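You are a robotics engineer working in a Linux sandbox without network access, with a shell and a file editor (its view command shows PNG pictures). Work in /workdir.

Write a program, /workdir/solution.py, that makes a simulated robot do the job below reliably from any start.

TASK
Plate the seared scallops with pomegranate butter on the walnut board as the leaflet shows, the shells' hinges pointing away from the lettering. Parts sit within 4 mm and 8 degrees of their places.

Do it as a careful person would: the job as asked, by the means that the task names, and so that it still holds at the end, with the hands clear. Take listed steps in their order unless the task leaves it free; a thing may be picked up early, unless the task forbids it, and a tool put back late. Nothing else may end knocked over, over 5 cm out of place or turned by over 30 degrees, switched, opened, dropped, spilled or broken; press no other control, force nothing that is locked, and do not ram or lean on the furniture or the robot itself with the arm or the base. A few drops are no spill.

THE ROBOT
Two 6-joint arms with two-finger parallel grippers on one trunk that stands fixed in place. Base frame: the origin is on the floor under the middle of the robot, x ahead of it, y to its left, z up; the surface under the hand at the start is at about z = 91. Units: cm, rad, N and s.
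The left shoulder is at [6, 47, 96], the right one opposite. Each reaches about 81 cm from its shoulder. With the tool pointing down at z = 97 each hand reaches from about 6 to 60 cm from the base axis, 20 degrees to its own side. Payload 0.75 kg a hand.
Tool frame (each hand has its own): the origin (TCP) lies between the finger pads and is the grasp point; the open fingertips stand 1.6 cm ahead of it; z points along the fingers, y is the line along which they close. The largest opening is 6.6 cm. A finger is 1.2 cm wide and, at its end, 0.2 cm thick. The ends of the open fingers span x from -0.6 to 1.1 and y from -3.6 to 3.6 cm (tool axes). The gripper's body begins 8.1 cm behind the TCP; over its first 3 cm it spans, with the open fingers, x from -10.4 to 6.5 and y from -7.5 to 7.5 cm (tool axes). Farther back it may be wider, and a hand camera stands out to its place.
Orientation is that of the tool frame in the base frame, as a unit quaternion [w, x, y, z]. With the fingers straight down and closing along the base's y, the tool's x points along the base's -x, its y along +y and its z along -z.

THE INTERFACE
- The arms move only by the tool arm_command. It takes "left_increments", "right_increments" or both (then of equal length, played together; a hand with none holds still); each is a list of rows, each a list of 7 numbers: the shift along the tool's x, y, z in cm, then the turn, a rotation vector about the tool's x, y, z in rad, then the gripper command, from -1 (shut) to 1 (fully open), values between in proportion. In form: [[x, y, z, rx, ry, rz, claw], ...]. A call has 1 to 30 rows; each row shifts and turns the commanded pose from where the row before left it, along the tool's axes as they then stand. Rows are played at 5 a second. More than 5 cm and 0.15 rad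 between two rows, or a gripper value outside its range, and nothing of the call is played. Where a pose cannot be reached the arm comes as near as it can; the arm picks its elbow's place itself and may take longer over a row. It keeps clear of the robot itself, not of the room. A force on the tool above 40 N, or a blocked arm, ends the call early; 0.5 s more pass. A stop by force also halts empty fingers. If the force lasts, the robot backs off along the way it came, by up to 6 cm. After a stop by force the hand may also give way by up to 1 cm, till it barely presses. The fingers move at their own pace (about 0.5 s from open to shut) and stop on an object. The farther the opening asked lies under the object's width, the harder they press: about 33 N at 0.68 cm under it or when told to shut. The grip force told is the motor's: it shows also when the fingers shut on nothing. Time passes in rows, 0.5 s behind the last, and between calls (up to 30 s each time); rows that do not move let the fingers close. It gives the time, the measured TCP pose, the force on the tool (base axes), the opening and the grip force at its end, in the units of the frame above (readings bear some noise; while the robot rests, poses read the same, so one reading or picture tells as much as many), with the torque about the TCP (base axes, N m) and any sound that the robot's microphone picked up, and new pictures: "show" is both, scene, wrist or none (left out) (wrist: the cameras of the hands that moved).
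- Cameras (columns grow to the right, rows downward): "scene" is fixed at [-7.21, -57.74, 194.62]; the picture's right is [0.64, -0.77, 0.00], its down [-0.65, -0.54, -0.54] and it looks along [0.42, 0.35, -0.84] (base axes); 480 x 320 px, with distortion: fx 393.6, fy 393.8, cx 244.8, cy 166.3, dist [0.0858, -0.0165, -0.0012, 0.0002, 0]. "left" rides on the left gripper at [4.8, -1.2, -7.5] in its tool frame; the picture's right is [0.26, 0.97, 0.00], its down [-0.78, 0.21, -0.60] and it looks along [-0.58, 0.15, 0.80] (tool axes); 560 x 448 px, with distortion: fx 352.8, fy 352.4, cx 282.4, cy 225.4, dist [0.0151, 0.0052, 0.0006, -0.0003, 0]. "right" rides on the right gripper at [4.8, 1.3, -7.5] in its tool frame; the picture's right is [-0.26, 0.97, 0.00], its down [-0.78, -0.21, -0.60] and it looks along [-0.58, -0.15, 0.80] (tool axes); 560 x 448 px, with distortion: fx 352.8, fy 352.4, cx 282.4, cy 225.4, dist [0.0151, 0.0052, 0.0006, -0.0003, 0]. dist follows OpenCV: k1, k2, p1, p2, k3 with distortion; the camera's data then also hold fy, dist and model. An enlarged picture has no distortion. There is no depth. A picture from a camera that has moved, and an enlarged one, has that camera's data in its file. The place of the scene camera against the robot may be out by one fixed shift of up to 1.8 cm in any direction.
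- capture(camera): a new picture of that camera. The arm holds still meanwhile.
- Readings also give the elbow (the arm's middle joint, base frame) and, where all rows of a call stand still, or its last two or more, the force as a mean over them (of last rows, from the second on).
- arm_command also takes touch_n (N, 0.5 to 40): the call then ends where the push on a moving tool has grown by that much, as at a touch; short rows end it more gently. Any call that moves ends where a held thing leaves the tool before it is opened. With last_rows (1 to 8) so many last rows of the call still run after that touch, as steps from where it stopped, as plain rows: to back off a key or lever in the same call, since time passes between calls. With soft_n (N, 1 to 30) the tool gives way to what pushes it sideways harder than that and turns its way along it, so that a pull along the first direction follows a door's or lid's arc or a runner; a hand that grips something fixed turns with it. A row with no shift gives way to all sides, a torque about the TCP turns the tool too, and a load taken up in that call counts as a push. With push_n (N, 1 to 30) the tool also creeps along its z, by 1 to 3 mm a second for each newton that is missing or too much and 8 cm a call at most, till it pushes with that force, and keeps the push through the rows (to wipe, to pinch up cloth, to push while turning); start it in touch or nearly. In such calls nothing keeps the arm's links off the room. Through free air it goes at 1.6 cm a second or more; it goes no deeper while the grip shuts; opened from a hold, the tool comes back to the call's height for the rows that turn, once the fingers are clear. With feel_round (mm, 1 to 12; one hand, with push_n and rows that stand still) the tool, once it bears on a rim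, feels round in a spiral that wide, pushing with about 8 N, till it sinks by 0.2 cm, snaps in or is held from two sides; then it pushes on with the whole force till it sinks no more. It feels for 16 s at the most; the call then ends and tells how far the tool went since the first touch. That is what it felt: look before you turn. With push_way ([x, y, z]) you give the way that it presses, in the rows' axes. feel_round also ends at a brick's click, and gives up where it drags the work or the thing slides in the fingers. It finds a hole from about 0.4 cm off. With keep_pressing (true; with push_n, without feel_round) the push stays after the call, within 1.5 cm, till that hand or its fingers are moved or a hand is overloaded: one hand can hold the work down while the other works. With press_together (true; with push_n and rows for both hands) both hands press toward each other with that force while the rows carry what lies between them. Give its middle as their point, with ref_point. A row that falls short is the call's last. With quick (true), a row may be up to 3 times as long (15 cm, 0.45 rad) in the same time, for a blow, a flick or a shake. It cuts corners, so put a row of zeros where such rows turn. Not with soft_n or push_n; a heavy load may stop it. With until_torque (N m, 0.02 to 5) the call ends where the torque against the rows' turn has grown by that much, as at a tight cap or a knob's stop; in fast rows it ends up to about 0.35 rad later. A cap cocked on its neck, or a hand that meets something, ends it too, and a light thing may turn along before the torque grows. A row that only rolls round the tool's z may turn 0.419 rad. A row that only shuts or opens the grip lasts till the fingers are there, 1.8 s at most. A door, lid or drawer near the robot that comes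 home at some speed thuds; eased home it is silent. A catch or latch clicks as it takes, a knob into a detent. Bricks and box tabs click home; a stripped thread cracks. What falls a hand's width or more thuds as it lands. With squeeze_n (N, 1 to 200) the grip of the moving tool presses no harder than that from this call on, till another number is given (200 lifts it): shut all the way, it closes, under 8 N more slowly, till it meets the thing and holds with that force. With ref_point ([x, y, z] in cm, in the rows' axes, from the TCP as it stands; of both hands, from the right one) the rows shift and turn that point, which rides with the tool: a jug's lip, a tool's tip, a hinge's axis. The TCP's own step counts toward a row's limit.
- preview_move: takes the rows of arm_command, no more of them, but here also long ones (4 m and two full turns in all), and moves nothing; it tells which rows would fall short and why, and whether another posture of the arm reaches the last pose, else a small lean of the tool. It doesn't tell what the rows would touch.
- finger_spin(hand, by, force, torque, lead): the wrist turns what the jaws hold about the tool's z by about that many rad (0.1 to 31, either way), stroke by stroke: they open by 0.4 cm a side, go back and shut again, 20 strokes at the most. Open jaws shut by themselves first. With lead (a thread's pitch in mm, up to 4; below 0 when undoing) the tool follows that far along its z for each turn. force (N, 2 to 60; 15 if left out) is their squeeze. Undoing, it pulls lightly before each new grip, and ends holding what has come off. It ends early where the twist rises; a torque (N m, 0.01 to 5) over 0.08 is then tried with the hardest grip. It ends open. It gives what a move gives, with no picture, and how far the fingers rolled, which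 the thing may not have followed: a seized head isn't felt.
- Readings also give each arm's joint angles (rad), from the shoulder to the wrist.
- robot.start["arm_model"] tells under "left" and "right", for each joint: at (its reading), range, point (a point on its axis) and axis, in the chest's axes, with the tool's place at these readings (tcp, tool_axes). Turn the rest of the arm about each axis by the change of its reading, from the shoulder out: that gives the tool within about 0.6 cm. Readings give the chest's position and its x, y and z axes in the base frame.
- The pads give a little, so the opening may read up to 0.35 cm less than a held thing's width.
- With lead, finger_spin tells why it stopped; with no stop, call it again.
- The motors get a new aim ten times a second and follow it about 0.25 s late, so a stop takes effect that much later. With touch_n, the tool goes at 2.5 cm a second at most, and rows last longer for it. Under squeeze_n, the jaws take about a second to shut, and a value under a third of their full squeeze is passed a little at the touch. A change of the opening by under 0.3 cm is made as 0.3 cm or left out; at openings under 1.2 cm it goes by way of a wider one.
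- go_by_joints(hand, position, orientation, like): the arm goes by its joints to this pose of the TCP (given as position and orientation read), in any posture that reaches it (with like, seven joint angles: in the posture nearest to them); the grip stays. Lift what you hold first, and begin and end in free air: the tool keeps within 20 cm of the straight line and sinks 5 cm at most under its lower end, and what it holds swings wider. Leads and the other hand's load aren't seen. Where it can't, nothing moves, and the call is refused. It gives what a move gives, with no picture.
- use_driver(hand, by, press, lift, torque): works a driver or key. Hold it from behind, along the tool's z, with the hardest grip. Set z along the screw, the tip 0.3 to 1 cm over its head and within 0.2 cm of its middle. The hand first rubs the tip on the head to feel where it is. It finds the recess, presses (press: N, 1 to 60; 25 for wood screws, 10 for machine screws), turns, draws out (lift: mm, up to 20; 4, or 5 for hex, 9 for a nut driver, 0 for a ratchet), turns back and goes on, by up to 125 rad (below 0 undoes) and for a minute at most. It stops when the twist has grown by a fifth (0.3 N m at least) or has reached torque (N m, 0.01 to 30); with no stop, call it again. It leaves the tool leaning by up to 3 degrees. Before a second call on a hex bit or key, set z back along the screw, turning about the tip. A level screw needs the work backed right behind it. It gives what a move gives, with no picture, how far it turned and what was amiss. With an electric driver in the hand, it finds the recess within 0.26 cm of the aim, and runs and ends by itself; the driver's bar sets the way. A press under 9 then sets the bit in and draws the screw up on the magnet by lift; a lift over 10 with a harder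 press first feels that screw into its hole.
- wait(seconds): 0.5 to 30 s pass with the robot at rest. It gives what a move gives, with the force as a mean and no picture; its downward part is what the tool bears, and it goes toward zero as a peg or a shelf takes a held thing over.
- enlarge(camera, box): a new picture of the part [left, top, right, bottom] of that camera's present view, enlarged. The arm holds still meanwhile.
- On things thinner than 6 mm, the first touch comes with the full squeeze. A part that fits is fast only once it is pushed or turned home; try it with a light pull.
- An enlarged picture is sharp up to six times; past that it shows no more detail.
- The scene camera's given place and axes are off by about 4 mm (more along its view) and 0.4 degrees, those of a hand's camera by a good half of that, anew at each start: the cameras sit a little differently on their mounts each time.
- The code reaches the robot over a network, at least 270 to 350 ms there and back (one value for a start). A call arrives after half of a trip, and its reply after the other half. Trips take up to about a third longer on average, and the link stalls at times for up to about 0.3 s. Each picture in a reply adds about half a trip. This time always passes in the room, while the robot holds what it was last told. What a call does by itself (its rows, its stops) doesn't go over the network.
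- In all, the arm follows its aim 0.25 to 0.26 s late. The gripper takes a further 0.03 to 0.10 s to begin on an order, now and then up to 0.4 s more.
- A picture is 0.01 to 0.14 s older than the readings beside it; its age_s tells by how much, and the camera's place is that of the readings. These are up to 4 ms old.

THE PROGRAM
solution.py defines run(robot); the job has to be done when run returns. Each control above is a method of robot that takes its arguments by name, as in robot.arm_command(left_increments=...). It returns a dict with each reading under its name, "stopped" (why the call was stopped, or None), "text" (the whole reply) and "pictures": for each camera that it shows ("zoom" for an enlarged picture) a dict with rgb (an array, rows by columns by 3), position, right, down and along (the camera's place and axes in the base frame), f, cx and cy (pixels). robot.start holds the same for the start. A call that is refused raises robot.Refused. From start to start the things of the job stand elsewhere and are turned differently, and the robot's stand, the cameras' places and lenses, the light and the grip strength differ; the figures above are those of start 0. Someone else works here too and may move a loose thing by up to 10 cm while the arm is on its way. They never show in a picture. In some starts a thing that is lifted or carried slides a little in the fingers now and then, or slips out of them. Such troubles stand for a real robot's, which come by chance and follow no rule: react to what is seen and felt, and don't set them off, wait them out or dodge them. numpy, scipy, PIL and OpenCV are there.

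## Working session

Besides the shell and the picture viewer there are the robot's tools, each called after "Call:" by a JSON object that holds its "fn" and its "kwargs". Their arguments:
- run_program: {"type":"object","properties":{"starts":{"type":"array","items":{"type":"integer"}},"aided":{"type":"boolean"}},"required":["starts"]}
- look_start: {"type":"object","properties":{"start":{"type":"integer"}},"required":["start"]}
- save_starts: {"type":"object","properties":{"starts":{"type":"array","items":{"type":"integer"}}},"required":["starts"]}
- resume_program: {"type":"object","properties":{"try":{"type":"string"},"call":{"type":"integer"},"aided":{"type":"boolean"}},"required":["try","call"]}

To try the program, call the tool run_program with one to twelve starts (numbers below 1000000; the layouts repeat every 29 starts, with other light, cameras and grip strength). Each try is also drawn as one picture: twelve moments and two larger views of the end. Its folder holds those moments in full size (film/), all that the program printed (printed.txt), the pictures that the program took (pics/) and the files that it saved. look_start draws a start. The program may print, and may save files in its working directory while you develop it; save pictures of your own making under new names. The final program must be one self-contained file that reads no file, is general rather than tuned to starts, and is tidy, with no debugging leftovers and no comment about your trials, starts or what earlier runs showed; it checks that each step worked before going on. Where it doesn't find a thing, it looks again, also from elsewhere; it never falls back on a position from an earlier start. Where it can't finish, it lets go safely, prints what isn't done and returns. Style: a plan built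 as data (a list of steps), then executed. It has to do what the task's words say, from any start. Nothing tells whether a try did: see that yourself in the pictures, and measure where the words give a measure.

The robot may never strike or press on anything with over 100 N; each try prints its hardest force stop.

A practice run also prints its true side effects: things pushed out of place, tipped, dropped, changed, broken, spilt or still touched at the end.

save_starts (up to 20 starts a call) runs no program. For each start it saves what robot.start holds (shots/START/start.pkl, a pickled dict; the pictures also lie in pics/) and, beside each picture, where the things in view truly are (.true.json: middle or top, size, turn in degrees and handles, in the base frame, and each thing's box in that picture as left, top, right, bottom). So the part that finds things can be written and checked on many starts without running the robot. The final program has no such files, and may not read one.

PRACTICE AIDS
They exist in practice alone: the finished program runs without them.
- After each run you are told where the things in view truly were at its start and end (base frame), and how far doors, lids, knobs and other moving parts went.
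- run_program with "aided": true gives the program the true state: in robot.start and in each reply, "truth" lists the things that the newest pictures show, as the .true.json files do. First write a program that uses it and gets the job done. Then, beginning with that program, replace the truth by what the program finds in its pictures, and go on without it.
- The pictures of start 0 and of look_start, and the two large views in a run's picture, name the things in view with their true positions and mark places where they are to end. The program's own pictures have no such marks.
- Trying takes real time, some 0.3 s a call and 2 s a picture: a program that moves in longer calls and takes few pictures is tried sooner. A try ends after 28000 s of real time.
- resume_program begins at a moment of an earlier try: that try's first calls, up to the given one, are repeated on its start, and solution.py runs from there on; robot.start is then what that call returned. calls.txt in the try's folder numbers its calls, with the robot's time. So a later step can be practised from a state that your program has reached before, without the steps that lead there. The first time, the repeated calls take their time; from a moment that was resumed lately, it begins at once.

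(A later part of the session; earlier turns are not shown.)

```bash
cd /workdir && cat src/10_geometry.py src/20_views.py src/30_calibrate.py
```

```text
"""Plate three scallops in shells, with butter, jelly and lemon, on the walnut board.

The arms calibrate themselves on the pattern of the counter, survey it with the hand cameras, and
then work through PLAN. Each part is found anew before it is taken, measured in the fingers before
it is set down, and measured again where it lies. Lengths are in cm.
"""
import itertools
from collections import Counter
from contextlib import suppress
from dataclasses import dataclass

import cv2
import numpy as np
from scipy import ndimage
from scipy.ndimage import gaussian_filter1d
from scipy.spatial import ConvexHull
from scipy.spatial.distance import cdist
from scipy.spatial.transform import Rotation

TABLE = 91.0
HANDS = ("left", "right")
OPEN = 6.6
UP = np.array([0.0, 0.0, 1.0])


class Trouble(Exception):
    """A step did not work out."""


# ---------------------------------------------------------------- poses

def rot_x(a):
    c, s = np.cos(a), np.sin(a)
    return np.array([[1.0, 0, 0], [0, c, -s], [0, s, c]])


def rot_y(a):
    c, s = np.cos(a), np.sin(a)
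    return np.array([[c, 0, s], [0, 1.0, 0], [-s, 0, c]])


def rot_z(a):
    c, s = np.cos(a), np.sin(a)
    return np.array([[c, -s, 0], [s, c, 0], [0, 0, 1.0]])


def rot(vector):
    return cv2.Rodrigues(np.asarray(vector, float))[0]


def rotvec(matrix):
    return Rotation.from_matrix(matrix).as_rotvec()


def wrap(a):
    return (a + np.pi) % (2 * np.pi) - np.pi


def pose(position=(0, 0, 0), rotation=None):
    T = np.eye(4)
    T[:3, 3] = position
    if rotation is not None:
        T[:3, :3] = rotation
    return T


def inv(T):
    return pose(-T[:3, :3].T @ T[:3, 3], T[:3, :3].T)


def apply(T, points):
    return np.asarray(points, float) @ T[:3, :3].T + T[:3, 3]


def shifted(T, shift):
    return pose(T[:3, 3] + shift, T[:3, :3])


def flat(x, y, z, yaw=0.0):
    return pose((x, y, z), rot_z(yaw))


def yaw_of(T):
    return np.arctan2(T[1, 0] - T[0, 1], T[0, 0] + T[1, 1])


def tilt_of(T):
    return np.arccos(np.clip(T[2, 2], -1, 1))


def levelled(T):
    return flat(*T[:3, 3], yaw_of(T))


def apart(A, B):
    """Distance between two poses, seen from above."""
    return np.linalg.norm(A[:2, 3] - B[:2, 3])


def pointing(heading, tilt=0.0, lean=0.0):
    """Tool axes with the fingers down and the camera facing the heading (all in degrees).

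    The tilt swings the fingers toward the heading, the lean swings them to the left of it.
    """
    heading, tilt, lean = np.radians([heading, tilt, lean])
    return rot_z(heading) @ rot_x(lean) @ rot_y(-tilt) @ np.diag([-1.0, 1.0, -1.0])


def ring(radius, z, count=48):
    a = np.arange(count) * 2 * np.pi / count
    return np.stack([radius * np.cos(a), radius * np.sin(a), np.full(count, float(z))], 1)


# ---------------------------------------------------------------- kinematics

SHOULDER = {"left": np.array([6.0, 47.0, 96.0]), "right": np.array([6.0, -47.0, 96.0])}
UPPER_ARM, FOREARM, HAND = np.hypot(30.0, 6.0), 30.0, 20.0
ELBOW_BEND = np.arctan2(6.0, 30.0)
REACH = 59.3


def joints_for(hand, T):
    """Joint angles of the ideal arm for a tool pose; beyond its reach the arm is taken as straight."""
    wrist = T[:3, 3] - HAND * T[:3, 2] - SHOULDER[hand]
    span = np.clip(np.linalg.norm(wrist), 5.0, UPPER_ARM + FOREARM - 1e-6)
    rise = np.arccos((UPPER_ARM ** 2 + span ** 2 - FOREARM ** 2) / (2 * UPPER_ARM * span))
    bend = np.arccos((span ** 2 - UPPER_ARM ** 2 - FOREARM ** 2) / (2 * UPPER_ARM * FOREARM))
    waist = np.arctan2(wrist[1], wrist[0])
    shoulder = np.arctan2(np.hypot(wrist[0], wrist[1]), wrist[2]) - rise - ELBOW_BEND
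    elbow = bend + ELBOW_BEND
    M = (rot_z(waist) @ rot_y(shoulder + elbow)).T @ T[:3, :3]
    return np.array([waist, shoulder, elbow, np.arctan2(M[1, 2], M[0, 2]),
                     np.arccos(np.clip(M[2, 2], -1, 1)), np.arctan2(M[2, 1], -M[2, 0])])


def links(hand, q):
    """Elbow, wrist and tool pose of the ideal arm."""
    waist = rot_z(q[0])
    forearm = waist @ rot_y(q[1] + q[2])
    elbow = SHOULDER[hand] + UPPER_ARM * (waist @ rot_y(q[1] + ELBOW_BEND))[:, 2]
    wrist = elbow + FOREARM * forearm[:, 2]
    R = forearm @ rot_z(q[3]) @ rot_y(q[4]) @ rot_z(q[5])
    return elbow, wrist, pose(wrist + HAND * R[:, 2], R)


def reachable(hand, T, reach=REACH):
    if not 25.0 < np.linalg.norm(T[:3, 3] - HAND * T[:3, 2] - SHOULDER[hand]) < reach:
        return False
    q = joints_for(hand, T)
    return abs(q[0]) < 1.9 and abs(q[3]) < 1.2 and 0.45 < q[4] < 2.12 and abs(q[5]) < 2.95


def weight_on(q):
    """How hard the arm's weight pulls at each joint, in arbitrary units."""
    forearm = np.sin(q[1] + q[2])
    hand = forearm * np.cos(q[4]) + np.cos(q[1] + q[2]) * np.sin(q[4]) * np.cos(q[3])
    return np.array([0, np.sin(q[1] + ELBOW_BEND) + 0.6 * forearm + 0.15 * hand, forearm + 0.25 * hand,
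                     -forearm * np.sin(q[3]) * np.sin(q[4]), hand, 0])


class Calibration:
    """How an arm truly stands when its motors read certain angles."""

    # joint zeros, sag under the arm's weight, place and tilt of the foot, place and turn of the tool
    SPREAD = np.r_[np.radians([2, 2, 2, 3, 3, 3]), np.radians([0.3] * 4), 0.3, 0.3, 0.5,
                   np.radians([0.5, 0.5]), [0.06] * 3, np.radians([0.25] * 3)]

    def __init__(self, hand, values=None):
        self.hand = hand
        self.values = v = np.zeros(len(self.SPREAD)) if values is None else values
        self.foot = pose(SHOULDER[hand] + v[10:13], rot([v[13], v[14], 0])) @ pose(-SHOULDER[hand])
        self.play = pose(v[15:18], rot(v[18:21]))

    def error(self, q):
        return self.values[:6] + np.r_[0, self.values[6:10], 0] * weight_on(q)

    def tool(self, q):
        return self.foot @ links(self.hand, q + self.error(q))[2] @ self.play

    def joints(self, T):
        q = joints_for(self.hand, inv(self.foot) @ T @ inv(self.play))
        return q - self.error(q - self.error(q))


# ---------------------------------------------------------------- pictures

# Corners of a finger in tool axes, with y counted outward from its pad.
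BLADE = np.array([[0.84, 0, 1.6], [0.84, 0.28, 1.6], [-0.12, 0, 1.6], [-0.12, 0.28, 1.6],
                  [1.83, 2.09, -3.0], [-2.27, 0.59, -4.5], [2.05, 0.55, -4.0], [2.05, 2.5, -4.0],
                  [-2.27, 2.5, -4.5]])
KNUCKLE = np.array([[x, y, z] for y in (0.4, 2.6)
                    for x, z in ((2.0, -3.8), (2.7, -4.5), (2.85, -5.1), (2.4, -6.4), (-3.2, -7.0), (-2.3, -4.6))])


def both_fingers(corners, width):
    return [(corners + [0, width / 2, 0]) * [1, side, 1] for side in (-1, 1)]


def camera_pose(picture):
    u, _, vt = np.linalg.svd(np.array([picture["right"], picture["down"], picture["along"]], float).T)
    return pose(picture["position"], u @ vt)


def tool_pose(reply, hand):
    w, x, y, z = reply[hand + "_orientation"]
    return pose(reply[hand + "_position"], Rotation.from_quat([x, y, z, w]).as_matrix())


def sample(image, uv):
    uv = np.asarray(uv, np.float32)
    return cv2.remap(image, uv[..., 0], uv[..., 1], cv2.INTER_LINEAR, borderMode=cv2.BORDER_REPLICATE)


class Eye:
    """The camera of a hand: where the readings put it on the tool, and where it truly sits."""

    def __init__(self, hand, reply):
        self.hand = hand
        self.mount = inv(tool_pose(reply, hand)) @ camera_pose(reply["pictures"][hand])
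        self.seat = self.mount
        self.calibration = Calibration(hand)
        self.counter = np.array([150.0, 120.0, 90.0])


class View:
    """A picture of a hand's camera, freed of distortion."""

    def __init__(self, eye, reply):
        picture = reply["pictures"][eye.hand]
        self.eye, self.hand, self.width = eye, eye.hand, reply[eye.hand + "_width"]
        self.K = np.array([[picture["f"], 0, picture["cx"]],
                           [0, picture.get("fy", picture["f"]), picture["cy"]], [0, 0, 1.0]])
        self.size = picture["rgb"].shape[1::-1]
        maps = cv2.initUndistortRectifyMap(self.K, np.array(picture.get("dist", np.zeros(5)), float), None,
                                           self.K, self.size, cv2.CV_32FC1)
        self.rgb = cv2.remap(picture["rgb"], *maps, cv2.INTER_CUBIC, borderMode=cv2.BORDER_REPLICATE)
        self.framed = (maps[0] > 2) & (maps[0] < self.size[0] - 3) & (maps[1] > 2) & (maps[1] < self.size[1] - 3)
        self.camera_read, self.tool_read = camera_pose(picture), tool_pose(reply, eye.hand)
        self.settle()

    def settle(self):
        """Work out from where the picture was taken, and which of its pixels the fingers leave free."""
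        self.q = joints_for(self.hand, self.camera_read @ inv(self.eye.mount))
        self.tool = self.eye.calibration.tool(self.q)
        self.camera = self.tool @ self.eye.seat
        fingers = both_fingers(BLADE, self.width) + both_fingers(KNUCKLE, self.width)
        self.free = self.framed & ~self.covered([apply(self.tool, part) for part in fingers], 4)

    def pixels(self, seen):
        """Pixels of points given in the camera's axes."""
        return (seen / np.maximum(seen[..., 2:], 0.3)) @ self.K[:2].T

    def project(self, points):
        return self.pixels(apply(inv(self.camera), points))

    def rays(self, uv):
        """Directions of pixels in the camera's axes."""
        uv = np.asarray(uv, float)
        return np.concatenate([uv, np.ones_like(uv[..., :1])], -1) @ np.linalg.inv(self.K).T

    def hit(self, uv, z):
        return on_level(self.camera, self.rays(uv), z)

    def covered(self, pieces, margin=0):
        """Pixels that convex pieces cover."""
        mask = np.zeros(self.size[::-1], np.uint8)
        for piece in pieces:
            seen = apply(inv(self.camera), piece)
            front, back = seen[seen[:, 2] > 1], seen[seen[:, 2] <= 1]
            if not len(front):
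                continue
            cuts = front[:, None] + (back - front[:, None]) * (front[:, None, 2:] - 1) / (front[:, None, 2:] - back[:, 2:])
            hull = cv2.convexHull(self.pixels(np.r_[front, cuts.reshape(-1, 3)]).round().astype(np.int32))
            cv2.fillConvexPoly(mask, hull, 1)
            if margin:
                cv2.polylines(mask, [hull], True, 1, 2 * margin)
        return mask > 0

    def tints(self):
        """Redness, blueness and brightness of each pixel against the counter, as logarithms."""
        r, g, b = np.moveaxis(np.log((cv2.GaussianBlur(self.rgb.astype(np.float32), (0, 0), 0.8) + 4)
                                     / (self.eye.counter + 4).astype(np.float32)), -1, 0)
        return r - g, b - g, (r + g + b) / 3

    def from_above(self, image, corner, step, shape):
        """An image of this view laid on a level grid whose rows run along x."""
        E = inv(self.camera)
        H = self.K @ np.stack([E[:3, 1] * step, E[:3, 0] * step, apply(E, corner)], 1)
        return cv2.warpPerspective(image, H, shape[::-1], flags=cv2.INTER_LINEAR | cv2.WARP_INVERSE_MAP)

    def shows(self, uv, mask=None):
        u, v = np.moveaxis(np.round(uv).astype(int), -1, 0)
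        inside = (u >= 0) & (v >= 0) & (u < self.size[0]) & (v < self.size[1])
        return inside & (self.free if mask is None else mask)[np.where(inside, v, 0), np.where(inside, u, 0)]


def on_level(camera, rays, z):
    d = rays @ camera[:3, :3].T
    return camera[:3, 3] + d * (z - camera[2, 3]) / np.minimum(d[..., 2:], -1e-3)


def level_grid(x, y, z, step):
    """Points of a level rectangle as a picture whose rows run along x."""
    return np.stack(np.broadcast_arrays(np.arange(*x, step)[:, None], np.arange(*y, step)[None, :], z), -1)


def gauss_newton(residuals, values, spread, widths):
    """Robust least squares with a prior of the given spread; outliers lose weight beyond each width in turn."""
    values, spread = np.array(values, float), np.asarray(spread, float)
    for width in widths:
        r = residuals(values)
        J = np.stack([(residuals(values + 1e-4 * step) - r) * 1e4 for step in np.diag(spread)], 1)
        weight = 1 / (1 + (r / width) ** 2)
        H = J.T @ (J * weight[:, None]) + np.eye(len(values))
        values = values - spread * np.linalg.solve(H, J.T @ (weight * r) + values / spread)
    return values


# ---------------------------------------------------------------- calibration

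def seat_camera(eye, views):
    """Find how the camera sits against the open fingers, which stand out dark in the mean of many pictures."""
    mounts = np.array([inv(view.tool_read) @ view.camera_read for view in views])
    eye.mount = pose(mounts[:, :3, 3].mean(0), Rotation.from_matrix(mounts[:, :3, :3]).mean().as_matrix())
    mean = np.mean([np.minimum(view.rgb.max(2), 170) for view in views], 0).astype(np.float32)
    view, shift = views[0], np.zeros(3)
    fingers = both_fingers(BLADE, np.median([view.width for view in views]))
    edges = [(f[a] + (f[b] - f[a]) * np.linspace(*span)[:, None], f.mean(0)) for f in fingers
             for a, b, span in ((1, 4, (0.03, 0.5, 14)), (0, 2, (0.25, 0.75, 6)), (2, 5, (0.05, 0.65, 14)))]

    def project(points, shift):
        return view.pixels(apply(inv(shifted(eye.mount, shift)), points))

    for reach in (30, 20, 10, 5, 3):
        points, found, normals = [], [], []
        for line, middle in edges:
            uv = project(line, shift)
            normal = (uv[-1] - uv[0])[::-1] * [1, -1] / np.linalg.norm(uv[-1] - uv[0])
            normal *= np.sign(normal @ (uv[0] - project(middle, shift)))
            steps = np.arange(-reach, reach + 0.1, 0.25)
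            rise = gaussian_filter1d(sample(mean, uv[:, None] + steps[:, None] * normal), 4, order=1)
            good = (rise.max(1) > 1.5) & view.shows(uv, view.framed)
            points += list(line[good])
            found += list((uv + steps[rise.argmax(1), None] * normal)[good])
            normals += [normal] * int(good.sum())
        if len(points) < 30:
            raise Trouble(f"the {eye.hand} fingers do not show in the pictures")
        shift = gauss_newton(lambda s: ((project(points, s) - found) * normals).sum(1), shift,
                             [0.3] * 3, [reach, reach / 2, reach / 4])
    eye.seat = shifted(eye.mount, shift)


def counter_features(view, step=0.06):
    """Spots of the counter's pattern, looked for in the picture as it would be from straight above."""
    x, y, z = view.camera[:3, 3]
    span = 1.7 * (z - TABLE)
    grid = level_grid((x - span, x + span), (y - span, y + span), TABLE, step)
    uv = view.project(grid)
    mask = view.shows(uv) & (np.hypot(grid[..., 0] - x, grid[..., 1] - y) < span)
    left, top, width, height = cv2.boundingRect(mask.astype(np.uint8))
    if min(width, height) < 40:
        return np.zeros((0, 3)), None
    box = np.s_[top:top + height, left:left + width]
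    grey = sample(cv2.cvtColor(view.rgb, cv2.COLOR_RGB2GRAY), uv[box])
    spots, codes = cv2.SIFT_create(2500, contrastThreshold=0.015).detectAndCompute(
        grey, cv2.erode(mask[box].astype(np.uint8), np.ones((9, 9))))
    places = grid[top, left] + step * np.array([[s.pt[1], s.pt[0], 0] for s in spots]).reshape(-1, 3)
    return view.rays(view.project(places)), codes


def shared_spots(a, b, slack):
    """Rays of two views that point at the same spots of one level surface."""
    (rays_a, codes_a), (rays_b, codes_b) = a.features, b.features
    if min(len(rays_a), len(rays_b)) < 15:
        return None
    at_a, at_b = (on_level(v.camera, rays, TABLE)[:, :2] for v, rays in ((a, rays_a), (b, rays_b)))
    near = cdist(at_a, at_b) < slack
    if near.any(1).sum() < 15:
        return None
    pairs = np.array([(m[0].queryIdx, m[0].trainIdx)
                      for m in cv2.BFMatcher().knnMatch(codes_a, codes_b, 2, mask=near.astype(np.uint8))
                      if len(m) == 2 and m[0].distance < 0.7 * m[1].distance])
    if len(pairs) < 14:
        return None
    H, agree = cv2.findHomography(at_a[pairs[:, 0]], at_b[pairs[:, 1]], cv2.RANSAC, 0.08)
    if H is None or agree.sum() < 14:
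        return None
    pairs = pairs[agree.ravel() > 0]
    pairs = pairs[np.linspace(0, len(pairs) - 1, min(len(pairs), 40)).astype(int)]
    return rays_a[pairs[:, 0]], rays_b[pairs[:, 1]]


class Calibrator:
    """Fits the errors of both arms so that all their pictures agree on the patterns of the counter and the board."""

    LEVELS = TABLE + np.array([0.0, 2.0])

    def __init__(self, eyes):
        self.eyes, self.views, self.pairs, self.rays = eyes, [], [], []

    def add(self, view):
        view.features = counter_features(view)
        for i, other in enumerate(self.views):
            shared = shared_spots(other, view, 4.0)
            if shared:
                self.pairs.append((i, len(self.views)))
                self.rays.append(np.stack(shared, 1))
        self.views.append(view)

    def solve(self):
        if sum(map(len, self.rays)) < 200:
            raise Trouble("the counter shows too little pattern to calibrate the arms")
        pair = np.repeat(np.arange(len(self.pairs)), [len(rays) for rays in self.rays])
        index, rays = np.array(self.pairs)[pair], np.concatenate(self.rays)

        def gaps(values, z):
            arms = {hand: Calibration(hand, v) for hand, v in zip(HANDS, values.reshape(2, -1))}
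            cameras = np.array([arms[v.hand].tool(v.q) @ v.eye.seat for v in self.views])[index]
            d = np.einsum("nkij,nkj->nki", cameras[..., :3, :3], rays)
            height = cameras[..., 2:3, 3] - np.reshape(z, (-1, 1, 1))
            at = cameras[..., :2, 3] - d[..., :2] * height / d[..., 2:]
            return (at[:, 0] - at[:, 1]) / (0.006 * height.mean(1))

        values, z, used = np.zeros(2 * len(Calibration.SPREAD)), TABLE, np.ones(len(pair), bool)
        for width in (30, 15, 8, 4, 2, 2, 1, 1, 1, 0.5, 0.5, 0.4, 0.3, 0.3):
            values = gauss_newton(lambda v: gaps(v, z)[used].ravel(), values, np.tile(Calibration.SPREAD, 2), [width])
            if width < 8:
                misfit = np.array([ndimage.median(np.linalg.norm(gaps(values, level), axis=1), pair, range(len(self.pairs)))
                                   for level in self.LEVELS])
                z, used = self.LEVELS[misfit.argmin(0)][pair], (misfit.min(0) < 3 * width)[pair]
            if used.mean() < 0.4:
                raise Trouble("the arms could not be calibrated")
        for hand, v in zip(HANDS, values.reshape(2, -1)):
            self.eyes[hand].calibration = Calibration(hand, v)
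        for view in self.views:
            view.settle()
        self.debug = z, used, misfit
        on_counter = (used & (z == TABLE))[:, None]
        for eye in self.eyes.values():
            colours = [sample(cv2.blur(view.rgb, (15, 15)), view.pixels(rays[(index == i) & on_counter])[None])[0]
                       for i, view in enumerate(self.views) if view.eye is eye and ((index == i) & on_counter).any()]
            if colours:
                eye.counter = np.median(np.concatenate(colours), 0)
```

```bash
cd /workdir && cat src/35_things.py src/40_finding.py
```

```text
# ---------------------------------------------------------------- what the things look like

def above(x, level, softness):
    return np.clip((x - level) / softness + 0.5, 0, 1)


def white(view):
    red, blue, light = view.tints()
    return above(-red, 0.08, 0.08) * above(blue, 0.08, 0.1) * above(light, 0.15, 0.3)


def pink(view):
    red, blue, light = view.tints()
    return above(red + 0.65 * blue, 0.11, 0.1) * above(blue, 0.285, 0.07)


def butter(view):
    return pink(view) * above(view.tints()[2], -0.35, 0.3)


def jelly(view):
    red, blue, light = view.tints()
    return above(red + 0.65 * blue, 0.25, 0.1) * above(blue, 0.12, 0.1) * above(-light, 0.1, 0.3)


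def seared(view):
    red, blue, light = view.tints()
    return above(red + 0.35 * blue, 0.24, 0.12) * above(-blue, -0.24, 0.08)


def yellow(view):
    red, blue, light = view.tints()
    return above(-red - 0.65 * blue, 0.12, 0.1)


def lemony(view):
    return np.maximum(yellow(view), 0.7 * above(view.rgb[..., 1].astype(np.float32), 245, 15))


def wood(view):
    red, blue, light = view.tints()
    return above(red + 0.65 * blue, 0.06, 0.06) * above(-red - 0.65 * blue, -0.22, 0.06) * above(-blue, -0.26, 0.06)


def grey(view):
    red, blue, light = view.tints()
    return above(-red, 0.1, 0.08) * above(blue, 0.16, 0.1)


def slaty(view):
    return grey(view) * above(-view.tints()[2], -0.15, 0.2)


def steely(view):
    return np.maximum(grey(view), seared(view))


def paper(view):
    red, blue, light = view.tints()
    return above(-red, 0.06, 0.06) * above(light, -0.7, 0.2)


def granite(view):
    """Tan and speckled."""
    red, blue, light = view.tints()
    speckle = cv2.blur(np.abs(cv2.GaussianBlur(light, (0, 0), 0.8) - cv2.GaussianBlur(light, (0, 0), 2.5)), (7, 7))
    return above(speckle, 0.012, 0.012) * above(-np.abs(red + 0.65 * blue), -0.08, 0.06) * above(light, -0.8, 0.3)


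def blue_level(view):
    return np.sqrt(view.rgb[..., 2] / np.float32(255)) * 2.5


def green_level(view):
    return np.sqrt(view.rgb[..., 1] / np.float32(255)) * 2.5


def pink_levels(view):
    """Three ways in which butter stands out: pale, unlike green, and bluer than brown."""
    red, green, blue = np.moveaxis(cv2.GaussianBlur(view.rgb.astype(np.float32), (0, 0), 0.7), -1, 0)
    total = red + green + blue + 40
    return np.dstack([np.sqrt(np.maximum(red + 0.7 * blue - 0.7 * green, 1) / 255) * 2.5,
                      2.5 * (red + blue - 2 * green) / total, 4 * (blue - green) / total])


def crust_level(view):
    """Dark and red, with the highlights filled in."""
    red, green, _ = np.moveaxis(cv2.GaussianBlur(view.rgb.astype(np.float32), (0, 0), 0.8), -1, 0)
    return cv2.morphologyEx(1.5 * (red - green) / (red + 12) - 0.6 * blue_level(view), cv2.MORPH_CLOSE,
                            cv2.getStructuringElement(cv2.MORPH_ELLIPSE, (9, 9)))


def level(corners, z):
    corners = np.asarray(corners, float)
    return np.c_[corners, np.full(len(corners), float(z))]


def rectangle(length, width, z=0.0):
    return level([(a * length / 2, b * width / 2) for a, b in ((1, 1), (-1, 1), (-1, -1), (1, -1))], z)


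def turned(*profile):
    """Points on a round body, from (radius, height) pairs."""
    return np.concatenate([ring(radius, z) for radius, z in profile])


def box(x, y, z):
    return np.array(list(itertools.product(x, y, z)), float)


def block(length, width, height):
    return box((-length / 2, length / 2), (-width / 2, width / 2), (0, height))


@dataclass
class Edge:
    """The outline of convex points: its kind's signal falls (way 1), rises (-1) or changes (0) across it going outward."""
    points: np.ndarray
    way: int = 1
    skirt: float = 0.0     # a side this deep hangs from the outline and blurs it where it faces the camera
    lowest: float = -1.0   # the outline is lost in shadow below this height


@dataclass(eq=False)
class Kind:
    """A sort of thing. Its origin is the middle of its underside."""
    name: str
    solids: list           # convex sets of points
    face: list             # polygons of the face that shows from above
    colour: callable       # how much each pixel looks like that face
    signal: callable = None
    edges: list = ()
    turns: tuple = (0,)    # yaws in degrees that are tried in a search
    marks: list = ()       # further (weight, polygon) in which its colour counts for or against it
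    feet: tuple = (0.0,)   # how far over the counter it may stand
    steady: float = 4.0    # a measured tilt of fewer degrees is noise

    def __post_init__(self):
        points = np.concatenate(self.solids)
        self.height, self.radius = points[:, 2].max(), np.linalg.norm(points[:, :2], axis=1).max()
        self.round = len(self.turns) == 1
        self.foot = np.mean([foot for foot in self.feet if foot < 1])


SHELL_RIM = np.array([(3.65 * np.cos(a), 3.65 * np.sin(a)) for a in np.radians(np.arange(-90, 16, 7.5))]
                     + [(3.18, 1.48), (2.54, 2.07), (1.5, 2.95)])
SHELL_RIM = np.concatenate([SHELL_RIM, SHELL_RIM[:0:-1] * [-1, 1]])
HINGE = np.array([(1.49, 2.95), (1.86, 4.22), (-1.86, 4.22), (-1.49, 2.95)])
RECESSES = {"shell 1": (-14.31, 0.58, 1.73), "shell 2": (-5.59, 0.58, 1.73), "shell 3": (3.13, 0.58, 1.73),
            "jelly cup": (10.63, 2.21, 2.14), "lemon half": (15.62, -2.19, 1.73)}
SEATS = {site: (u, v, 1.4) for site, (u, v, _) in RECESSES.items()}
SHELL_SITES = ("shell 1", "shell 2", "shell 3")
LETTERING = rectangle(23.5, 0.6, 2.0) + [-5.6, -4.5, 0]
ALONG = tuple(side + turn for side in (-90, 90) for turn in np.arange(-15, 15.1, 1.5))

SHELL = Kind("shell", [np.r_[level(SHELL_RIM, 2.4), level(SHELL_RIM, 2.05), ring(1.6, 0)],
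                       np.r_[level(HINGE, 2.4), level(HINGE, 2.05)]],
             [level(SHELL_RIM, 2.35), level(HINGE, 2.35)], white, blue_level,
             [Edge(level(SHELL_RIM, 2.33), skirt=0.4), Edge(level(HINGE, 2.4), skirt=0.35)],
             turns=tuple(range(0, 360, 10)), feet=(0, 1.4, 2))
SCALLOP_BODY = turned((1.6, 0), (1.8, 0.5), (1.88, 1.3), (1.9, 2.0), (1.86, 2.35), (1.7, 2.55), (1.2, 2.6))
SCALLOP = Kind("scallop", [SCALLOP_BODY], [ring(1.75, 2.4)], seared, crust_level,
               [Edge(SCALLOP_BODY, lowest=0.9)], feet=(0, 0.4, 2.5), steady=15)
PAT_BODY = turned((1.16, 0), (1.16, 1.2))
PAT = Kind("butter pat", [PAT_BODY], [ring(1.15, 1.1)], butter, pink_levels,
           [Edge(ring(1.14, 1.17), skirt=0.05), Edge(PAT_BODY)], feet=(0, 0.7, 2, 3.3, 5.1), steady=12)
CUP = Kind("jelly cup", [turned((2.0, 0), (2.2, 3.7))], [ring(1.6, 3.1)], jelly, green_level,
           [Edge(ring(2.2, 3.7), skirt=0.05), Edge(ring(1.93, 3.7), way=-1)], feet=(0, 1.4, 2))
LEMON = Kind("lemon half", [turned((0.9, 0), (1.6, 0.7), (2.15, 1.7), (2.35, 2.7), (2.33, 3.0))],
             [ring(2.3, 2.95)], lemony, green_level, [Edge(ring(2.33, 3.0), skirt=0.05)], feet=(0, 1.4, 2))
BOARD = Kind("board", [block(38, 11.5, 2)], [rectangle(38, 11.5, 2)], wood, green_level,
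             [Edge(rectangle(37.94, 11.44, 2), way=0, skirt=0.1)]
             + [Edge(ring(r, 1.89) + [u, v, 0], way=-1) for u, v, r in RECESSES.values()],
             turns=ALONG, marks=[(-1.0, LETTERING), (1.0, LETTERING + [0, 1.2, 0])])
TRAY = Kind("tray", [block(23, 8, 0.9)], [rectangle(23, 8, 0.8)], steely, turns=ALONG[:len(ALONG) // 2])
SLATE = Kind("slate", [block(17, 6, 0.7)], [rectangle(17, 6, 0.7)], slaty, turns=ALONG[:len(ALONG) // 2])
# The leaflet's origin is its near left corner; its panel leans back from the near edge, and no hand is to get behind it.
LEAFLET = Kind("leaflet", [np.r_[box((0, 0.7), (0, -42), (0, 30.6)) @ rot_y(np.radians(30)).T, box((0, 19.3), (0, -42), (0,))]],
               [level([(0, 0), (19.3, 0), (19.3, -20), (0, -20)], 0.1)], paper, turns=tuple(range(-12, 13, 2)),
               marks=[(1.0, level([(3, -3), (17, -3), (17, -15), (3, -15)], 0))]
               + [(0.6 * d, level([(0, 0), (0, -10), (d, -10), (d, -d), (17, -d), (17, 0)], 0)) for d in (1, -1)])
# The rail's origin lies on its foot, abreast of the leaflet's left edge. Its further solids leave room to
# what stands behind it: the jug, the bread box and the back row.
RAIL = Kind("rail", [box((x, 100), (-150, y), (0, height))
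                     for x, y, height in ((0, 150, 8), (2.5, 12, 15), (5.8, 55, 19.5), (15, 150, 30))],
            [np.linspace((0, -10, 0), (0, 110, 0), 30)], None, green_level,
            [Edge(level([(0, -10), (100, -10), (100, 130), (0, 130)], 0), way=-1)], turns=ALONG)
KINDS = (RAIL, LEAFLET, BOARD, TRAY, SLATE, SHELL, SCALLOP, PAT, CUP, LEMON)


@dataclass(eq=False)
class Thing:
    kind: Kind
    pose: np.ndarray
    role: str = None       # the place in the plan that it fills

    def solids(self, T=None):
        return [apply(self.pose if T is None else T, solid) for solid in self.kind.solids]


# ---------------------------------------------------------------- finding and measuring

STANDING = np.array([1.0, 1.0, 0.002, 0.001, 0.001, 0.3])
LOOSE = np.array([1.0, 1.0, 0.5, 0.3, 0.3, 0.3])
CAMERA_SLACK, SIZE_SLACK = 0.06, 0.03


@dataclass
class Fit:
    pose: np.ndarray
    share: float = 0.0     # how much of the outline in sight was found where the pose has it
    count: int = 0         # how many points of it were in sight


def outline_points(view, edge, T):
    """Points of an edge that make its outline in a view, and the outline's normals there."""
    seen = apply(inv(view.camera) @ T, edge.points)
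    if seen[:, 2].max() < 2:
        return np.zeros((0, 3)), np.zeros((0, 2))
    if np.ptp(edge.points[:, 2]) > 0:
        corners = edge.points[cv2.convexHull(view.pixels(seen).astype(np.float32), returnPoints=False).ravel()]
    else:
        corners = edge.points
    corners = np.r_[corners, corners[:1]]
    run = np.r_[0, np.cumsum(np.linalg.norm(np.diff(corners, axis=0), axis=1))]
    at = np.arange(0.1, run[-1], 0.22 if run[-1] < 40 else 0.5)
    before, points, after = (np.stack([np.interp((at + d) % run[-1], run, c) for c in corners.T], 1) for d in (-0.05, 0, 0.05))
    uv = [view.project(apply(T, p)) for p in (before, points, after, points + 0.05 * (points - corners.mean(0)))]
    normals = (uv[2] - uv[0])[:, ::-1] * [1, -1]
    normals *= (np.sign((normals * (uv[3] - uv[1])).sum(1)) / (np.linalg.norm(normals, axis=1) + 1e-9))[:, None]
    keep = (points[:, 2] > edge.lowest) & (apply(inv(view.camera) @ T, points)[:, 2] > 2)
    return points[keep], normals[keep]


def trace(view, signal, clear, edge, siblings, T, reach):
    """Seek an edge across its outline within a reach; gives its points, where they were found, normals, weights."""
    points, normals = outline_points(view, edge, T)
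    world = apply(T, points)
    uv = view.project(world)
    distance = np.linalg.norm(world - view.camera[:3, 3], axis=1)
    keep = view.shows(uv, clear) & view.shows(uv + 3 * normals, clear) & view.shows(uv - 3 * normals, clear)
    keep &= view.camera[2, 3] - world[:, 2] > np.where(distance < 16, 0.1, 0.35) * distance
    if siblings:
        keep &= ~view.shows(uv + 3 * normals, view.covered([apply(T, other.points) for other in siblings]))
    if not keep.any():
        return None
    points, normals, world, uv, distance = points[keep], normals[keep], world[keep], uv[keep], distance[keep]
    span = max(2.0, reach * view.K[0, 0] / np.median(distance))
    steps = np.arange(-span - 3, span + 3.1, 0.5)
    lines = uv[:, None] + steps[:, None] * normals[:, None]
    fall = -gaussian_filter1d(np.atleast_3d(sample(signal, lines)), 2.0 + span / 10, axis=1, order=1) * (5 + span / 4)
    fall = (fall * edge.way if edge.way else np.abs(fall)).max(2) * view.shows(lines, clear)
    best = np.argmax(fall[:, 1:-1] * np.exp(-0.5 * (steps[1:-1] / span) ** 2), 1) + 1
    left, peak, right = (fall[np.arange(len(best)), best + k] for k in (-1, 0, 1))
    offset = steps[best] + 0.5 * np.clip(0.5 * (left - right) / np.minimum(left - 2 * peak + right, -1e-6), -1, 1)
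    skirt = np.maximum(((view.project(world - edge.skirt * T[:3, 2]) - uv) * normals).sum(1), 0)
    noise = 0.6 + skirt + 0.015 * view.K[0, 0] / distance
    return points, uv + (offset - skirt / 2)[:, None] * normals, normals, np.clip(peak / 0.12 - 0.3, 0, 1) / noise


def measure(kind, guess, views, spread=STANDING, others=(), reaches=(0.6, 0.3, 0.15, 0.1)):
    """Fit a kind's outline to pictures, starting from a guess of its pose that may be off by the spread."""
    middle = apply(guess, [0, 0, kind.height / 2])
    sights = []
    for view in views:
        if not view.shows(view.project(apply(guess, np.concatenate(kind.face + [e.points for e in kind.edges])))).any():
            continue
        clear = view.free & ~view.covered([s for thing in others if hides(thing, view, middle, kind) for s in thing.solids()], 3)
        sights.append((view, kind.signal(view), clear))
    starts = [np.zeros(6)]
    if kind is PAT and spread[3] > 0.2:
        starts += [np.r_[0, 0, 0.15, 0.45 * axis] for axis in ring(1, 0, 6)]
    return max((fit_outline(kind, guess, sights, start, spread, reaches) for start in starts), key=lambda fit: fit.share)


def fit_outline(kind, guess, sights, start, spread, reaches):
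    """Besides the pose, each picture gets a shift of its own: its camera's place is unsure, and so is the thing's size."""
    middle = apply(guess, [0, 0, kind.height / 2])
    rays = [middle - view.camera[:3, 3] for view, _, _ in sights]
    slacks = [CAMERA_SLACK * np.eye(3) + SIZE_SLACK / kind.radius * np.outer(ray, ray) / np.linalg.norm(ray) for ray in rays]
    values = np.r_[start, np.zeros(3 * len(sights))]
    spread = np.r_[spread[:5], 1e-4 if kind.round else spread[5], np.ones(3 * len(sights))]

    def posed(values):
        T = pose(middle + values[:3], rot(values[3:5] @ np.eye(3)[:2]) @ rot_z(values[5])) @ pose(-middle) @ guess
        return T, [shifted(T, slack @ shift) for slack, shift in zip(slacks, values[6:].reshape(-1, 3))]

    fit = Fit(guess)
    for reach in reaches:
        traces = []
        for i, ((view, signal, clear), T) in enumerate(zip(sights, posed(values)[1])):
            found = [trace(view, signal, clear, edge, [e for e in kind.edges if e is not edge and kind is SHELL], T, reach)
                     for edge in kind.edges]
            if any(found):
                traces.append((i, view, *map(np.concatenate, zip(*filter(None, found)))))
        if not traces:
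            return Fit(guess)
        weights = np.concatenate([t[-1] for t in traces])

        def gaps(values):
            poses = posed(values)[1]
            return np.concatenate([((view.project(apply(poses[i], points)) - found) * normals).sum(1)
                                   for i, view, points, found, normals, _ in traces])

        width = max(1.0, 12 * reach)
        values = gauss_newton(lambda v: 0.5 * gaps(v) * weights, values, spread, [width / 2, width / 3, width / 4])
        close = (weights > 0.05) & (np.abs(gaps(values)) * weights.clip(0.4) < 1.3)
        fit = Fit(posed(values)[0], close.mean(), len(close))
        fit.traces, fit.close = traces, close
    return fit


def measure_at_rest(kind, guess, views, spread, others, reaches):
    """Like measure, but a thing that seems about level is taken to be so, and to stand on a floor that is near."""
    fit = measure(kind, guess, views, spread, others, reaches)
    if tilt_of(fit.pose) > np.radians(kind.steady):
        return fit
    x, y, z = apply(fit.pose, UP * kind.height * 0.8) - UP * kind.height * 0.8
    floor = min((TABLE + foot for foot in kind.feet), key=lambda floor: abs(floor - z))
    level_pose = flat(x, y, floor if abs(floor - z) < 0.3 else z, yaw_of(fit.pose))
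    return measure(kind, level_pose, views, STANDING, others, (0.2, 0.12, 0.1))


def likeness(kind, T, view, others=()):
    """How much of the face of a kind at a pose has its colour, as far as it is in sight."""
    middle = apply(T, [0, 0, kind.height / 2])
    face = view.covered([apply(T, polygon) for polygon in kind.face]) & view.free
    face &= ~view.covered([solid for thing in others if hides(thing, view, middle, kind) for solid in thing.solids()], 3)
    return kind.colour(view)[face].mean() if face.sum() > 200 else np.nan


def hides(thing, view, point, kind):
    """Whether a thing may stand between a camera and a thing of some kind at a point."""
    top = thing.pose[2, 3] + thing.kind.height
    if thing.kind is RAIL or (top < point[2] + kind.height / 4 and kind is not RAIL):
        return False
    if thing.kind is SHELL and np.linalg.norm(thing.pose[:2, 3] - point[:2]) < 2:
        return False
    if kind in (BOARD, RAIL) or top > point[2] + kind.height / 2 + 0.5:
        return True
    return np.linalg.norm(thing.pose[:2, 3] - view.camera[:2, 3]) < np.linalg.norm(point[:2] - view.camera[:2, 3])


class Map:
    """A level grid over the counter."""

    def __init__(self, x=(15, 70), y=(-50, 80), step=0.2):
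        self.step, self.grid = step, level_grid(x, y, TABLE, step)
        self.shape = self.grid.shape[:2]

    def survey(self, views, colour, z, blockers=()):
        """The mean of a colour over the views at a height, and how well each cell is seen."""
        total, seen = np.zeros(self.shape, np.float32), np.zeros(self.shape, np.float32)
        corner = np.r_[self.grid[0, 0, :2], z]
        for view in views:
            drop = view.camera[2, 3] - z
            steep = drop ** 2 / (((self.grid[..., :2] - view.camera[:2, 3]) ** 2).sum(-1) + drop ** 2)
            clear = view.free & ~view.covered([solid for thing in blockers for solid in thing.solids()], 2)
            weight = view.from_above(clear.astype(np.float32), corner, self.step, self.shape) * np.clip(steep - 0.2, 0, 0.4)
            total += weight * view.from_above(cv2.blur(colour(view), (3, 3)), corner, self.step, self.shape)
            seen += weight
        return total / (seen + 1e-3), np.minimum(seen / 0.1, 1)

    def stencil(self, polygons, yaw):
        half = int(np.ceil((np.linalg.norm(np.concatenate(polygons)[:, :2], axis=1).max() + 2) / self.step))
        mask = np.zeros((2 * half + 1,) * 2, np.uint8)
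        cells = [(polygon @ rot_z(yaw).T)[:, 1::-1] / self.step + half for polygon in polygons]
        return cv2.fillPoly(mask, [np.round(c * 16).astype(np.int32) for c in cells], 1, shift=4)

    def spot(self, kind, views, z, allowed, blockers=(), count=8):
        """The likeliest poses, as (score, pose), of a kind that stands at a height."""
        look, seen = self.survey(views, kind.colour, z + kind.face[0][0, 2], blockers)
        best, yaws = np.full(self.shape, -1.0), np.zeros(self.shape)

        disc = cv2.getStructuringElement(cv2.MORPH_ELLIPSE, (2 * round(1.0 / self.step) + 1,) * 2)

        before_rail = seen * (self.grid[..., 0] < self.grid[allowed][:, 0].max() - 2)

        def mean(mask, unseen, seen=seen):
            mask = mask.astype(np.float32) / mask.sum()
            weighed, weight = (cv2.filter2D(m, -1, mask, borderType=cv2.BORDER_CONSTANT) for m in (look * seen, seen))
            return (weighed + 0.08 * unseen) / (weight + 0.08)

        for yaw in np.radians(kind.turns):
            inside = self.stencil(kind.face, yaw)
            score = (mean(inside, 0.0) + mean(inside - cv2.erode(inside, disc), 0.0)) / 2
            score -= mean(cv2.dilate(inside, disc) - inside, 0.3, before_rail if kind is BOARD else seen)
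            for weight, polygon in kind.marks:
                score += weight * mean(self.stencil([polygon], yaw), 0.3)
            yaws[score > best] = yaw
            best = np.maximum(best, score)
        best[~allowed] = -1
        found = []
        for _ in range(count):
            cell = np.unravel_index(best.argmax(), self.shape)
            if best[cell] < 0.1:
                break
            found.append((best[cell], flat(*self.grid[cell][:2], z, yaws[cell])))
            best[np.linalg.norm(self.grid - self.grid[cell], axis=-1) < min(kind.radius * 1.3, 5)] = -1
        return found

    def inside(self, thing, margin=0.0):
        mask = np.zeros(self.shape, np.uint8)
        for solid in thing.solids():
            hull = cv2.convexHull(np.round((solid[:, 1::-1] - self.grid[0, 0, 1::-1]) / self.step).astype(np.int32))
            cv2.fillConvexPoly(mask, hull, 1)
            if margin:
                cv2.polylines(mask, [hull], True, 1, 2 * round(margin / self.step))
        return mask > 0

    def counter_edges(self, views):
        """Where the counter begins, and where the rail stands on it."""
        look, seen = self.survey(views, granite, TABLE)
        rows = (look * seen).sum(1) / (seen.sum(1) + 20)
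        fall = -gaussian_filter1d(rows, 2.0, order=1)
        depth = round(COUNTER_DEPTH / self.step)
        near = np.argmax(fall[depth:] - fall[:-depth])
        far = near + depth - 5 + np.argmax(fall[near + depth - 5:near + depth + 6])
        return self.grid[near, 0, 0], self.grid[far, 0, 0]


COUNTER_DEPTH = 29.0
```

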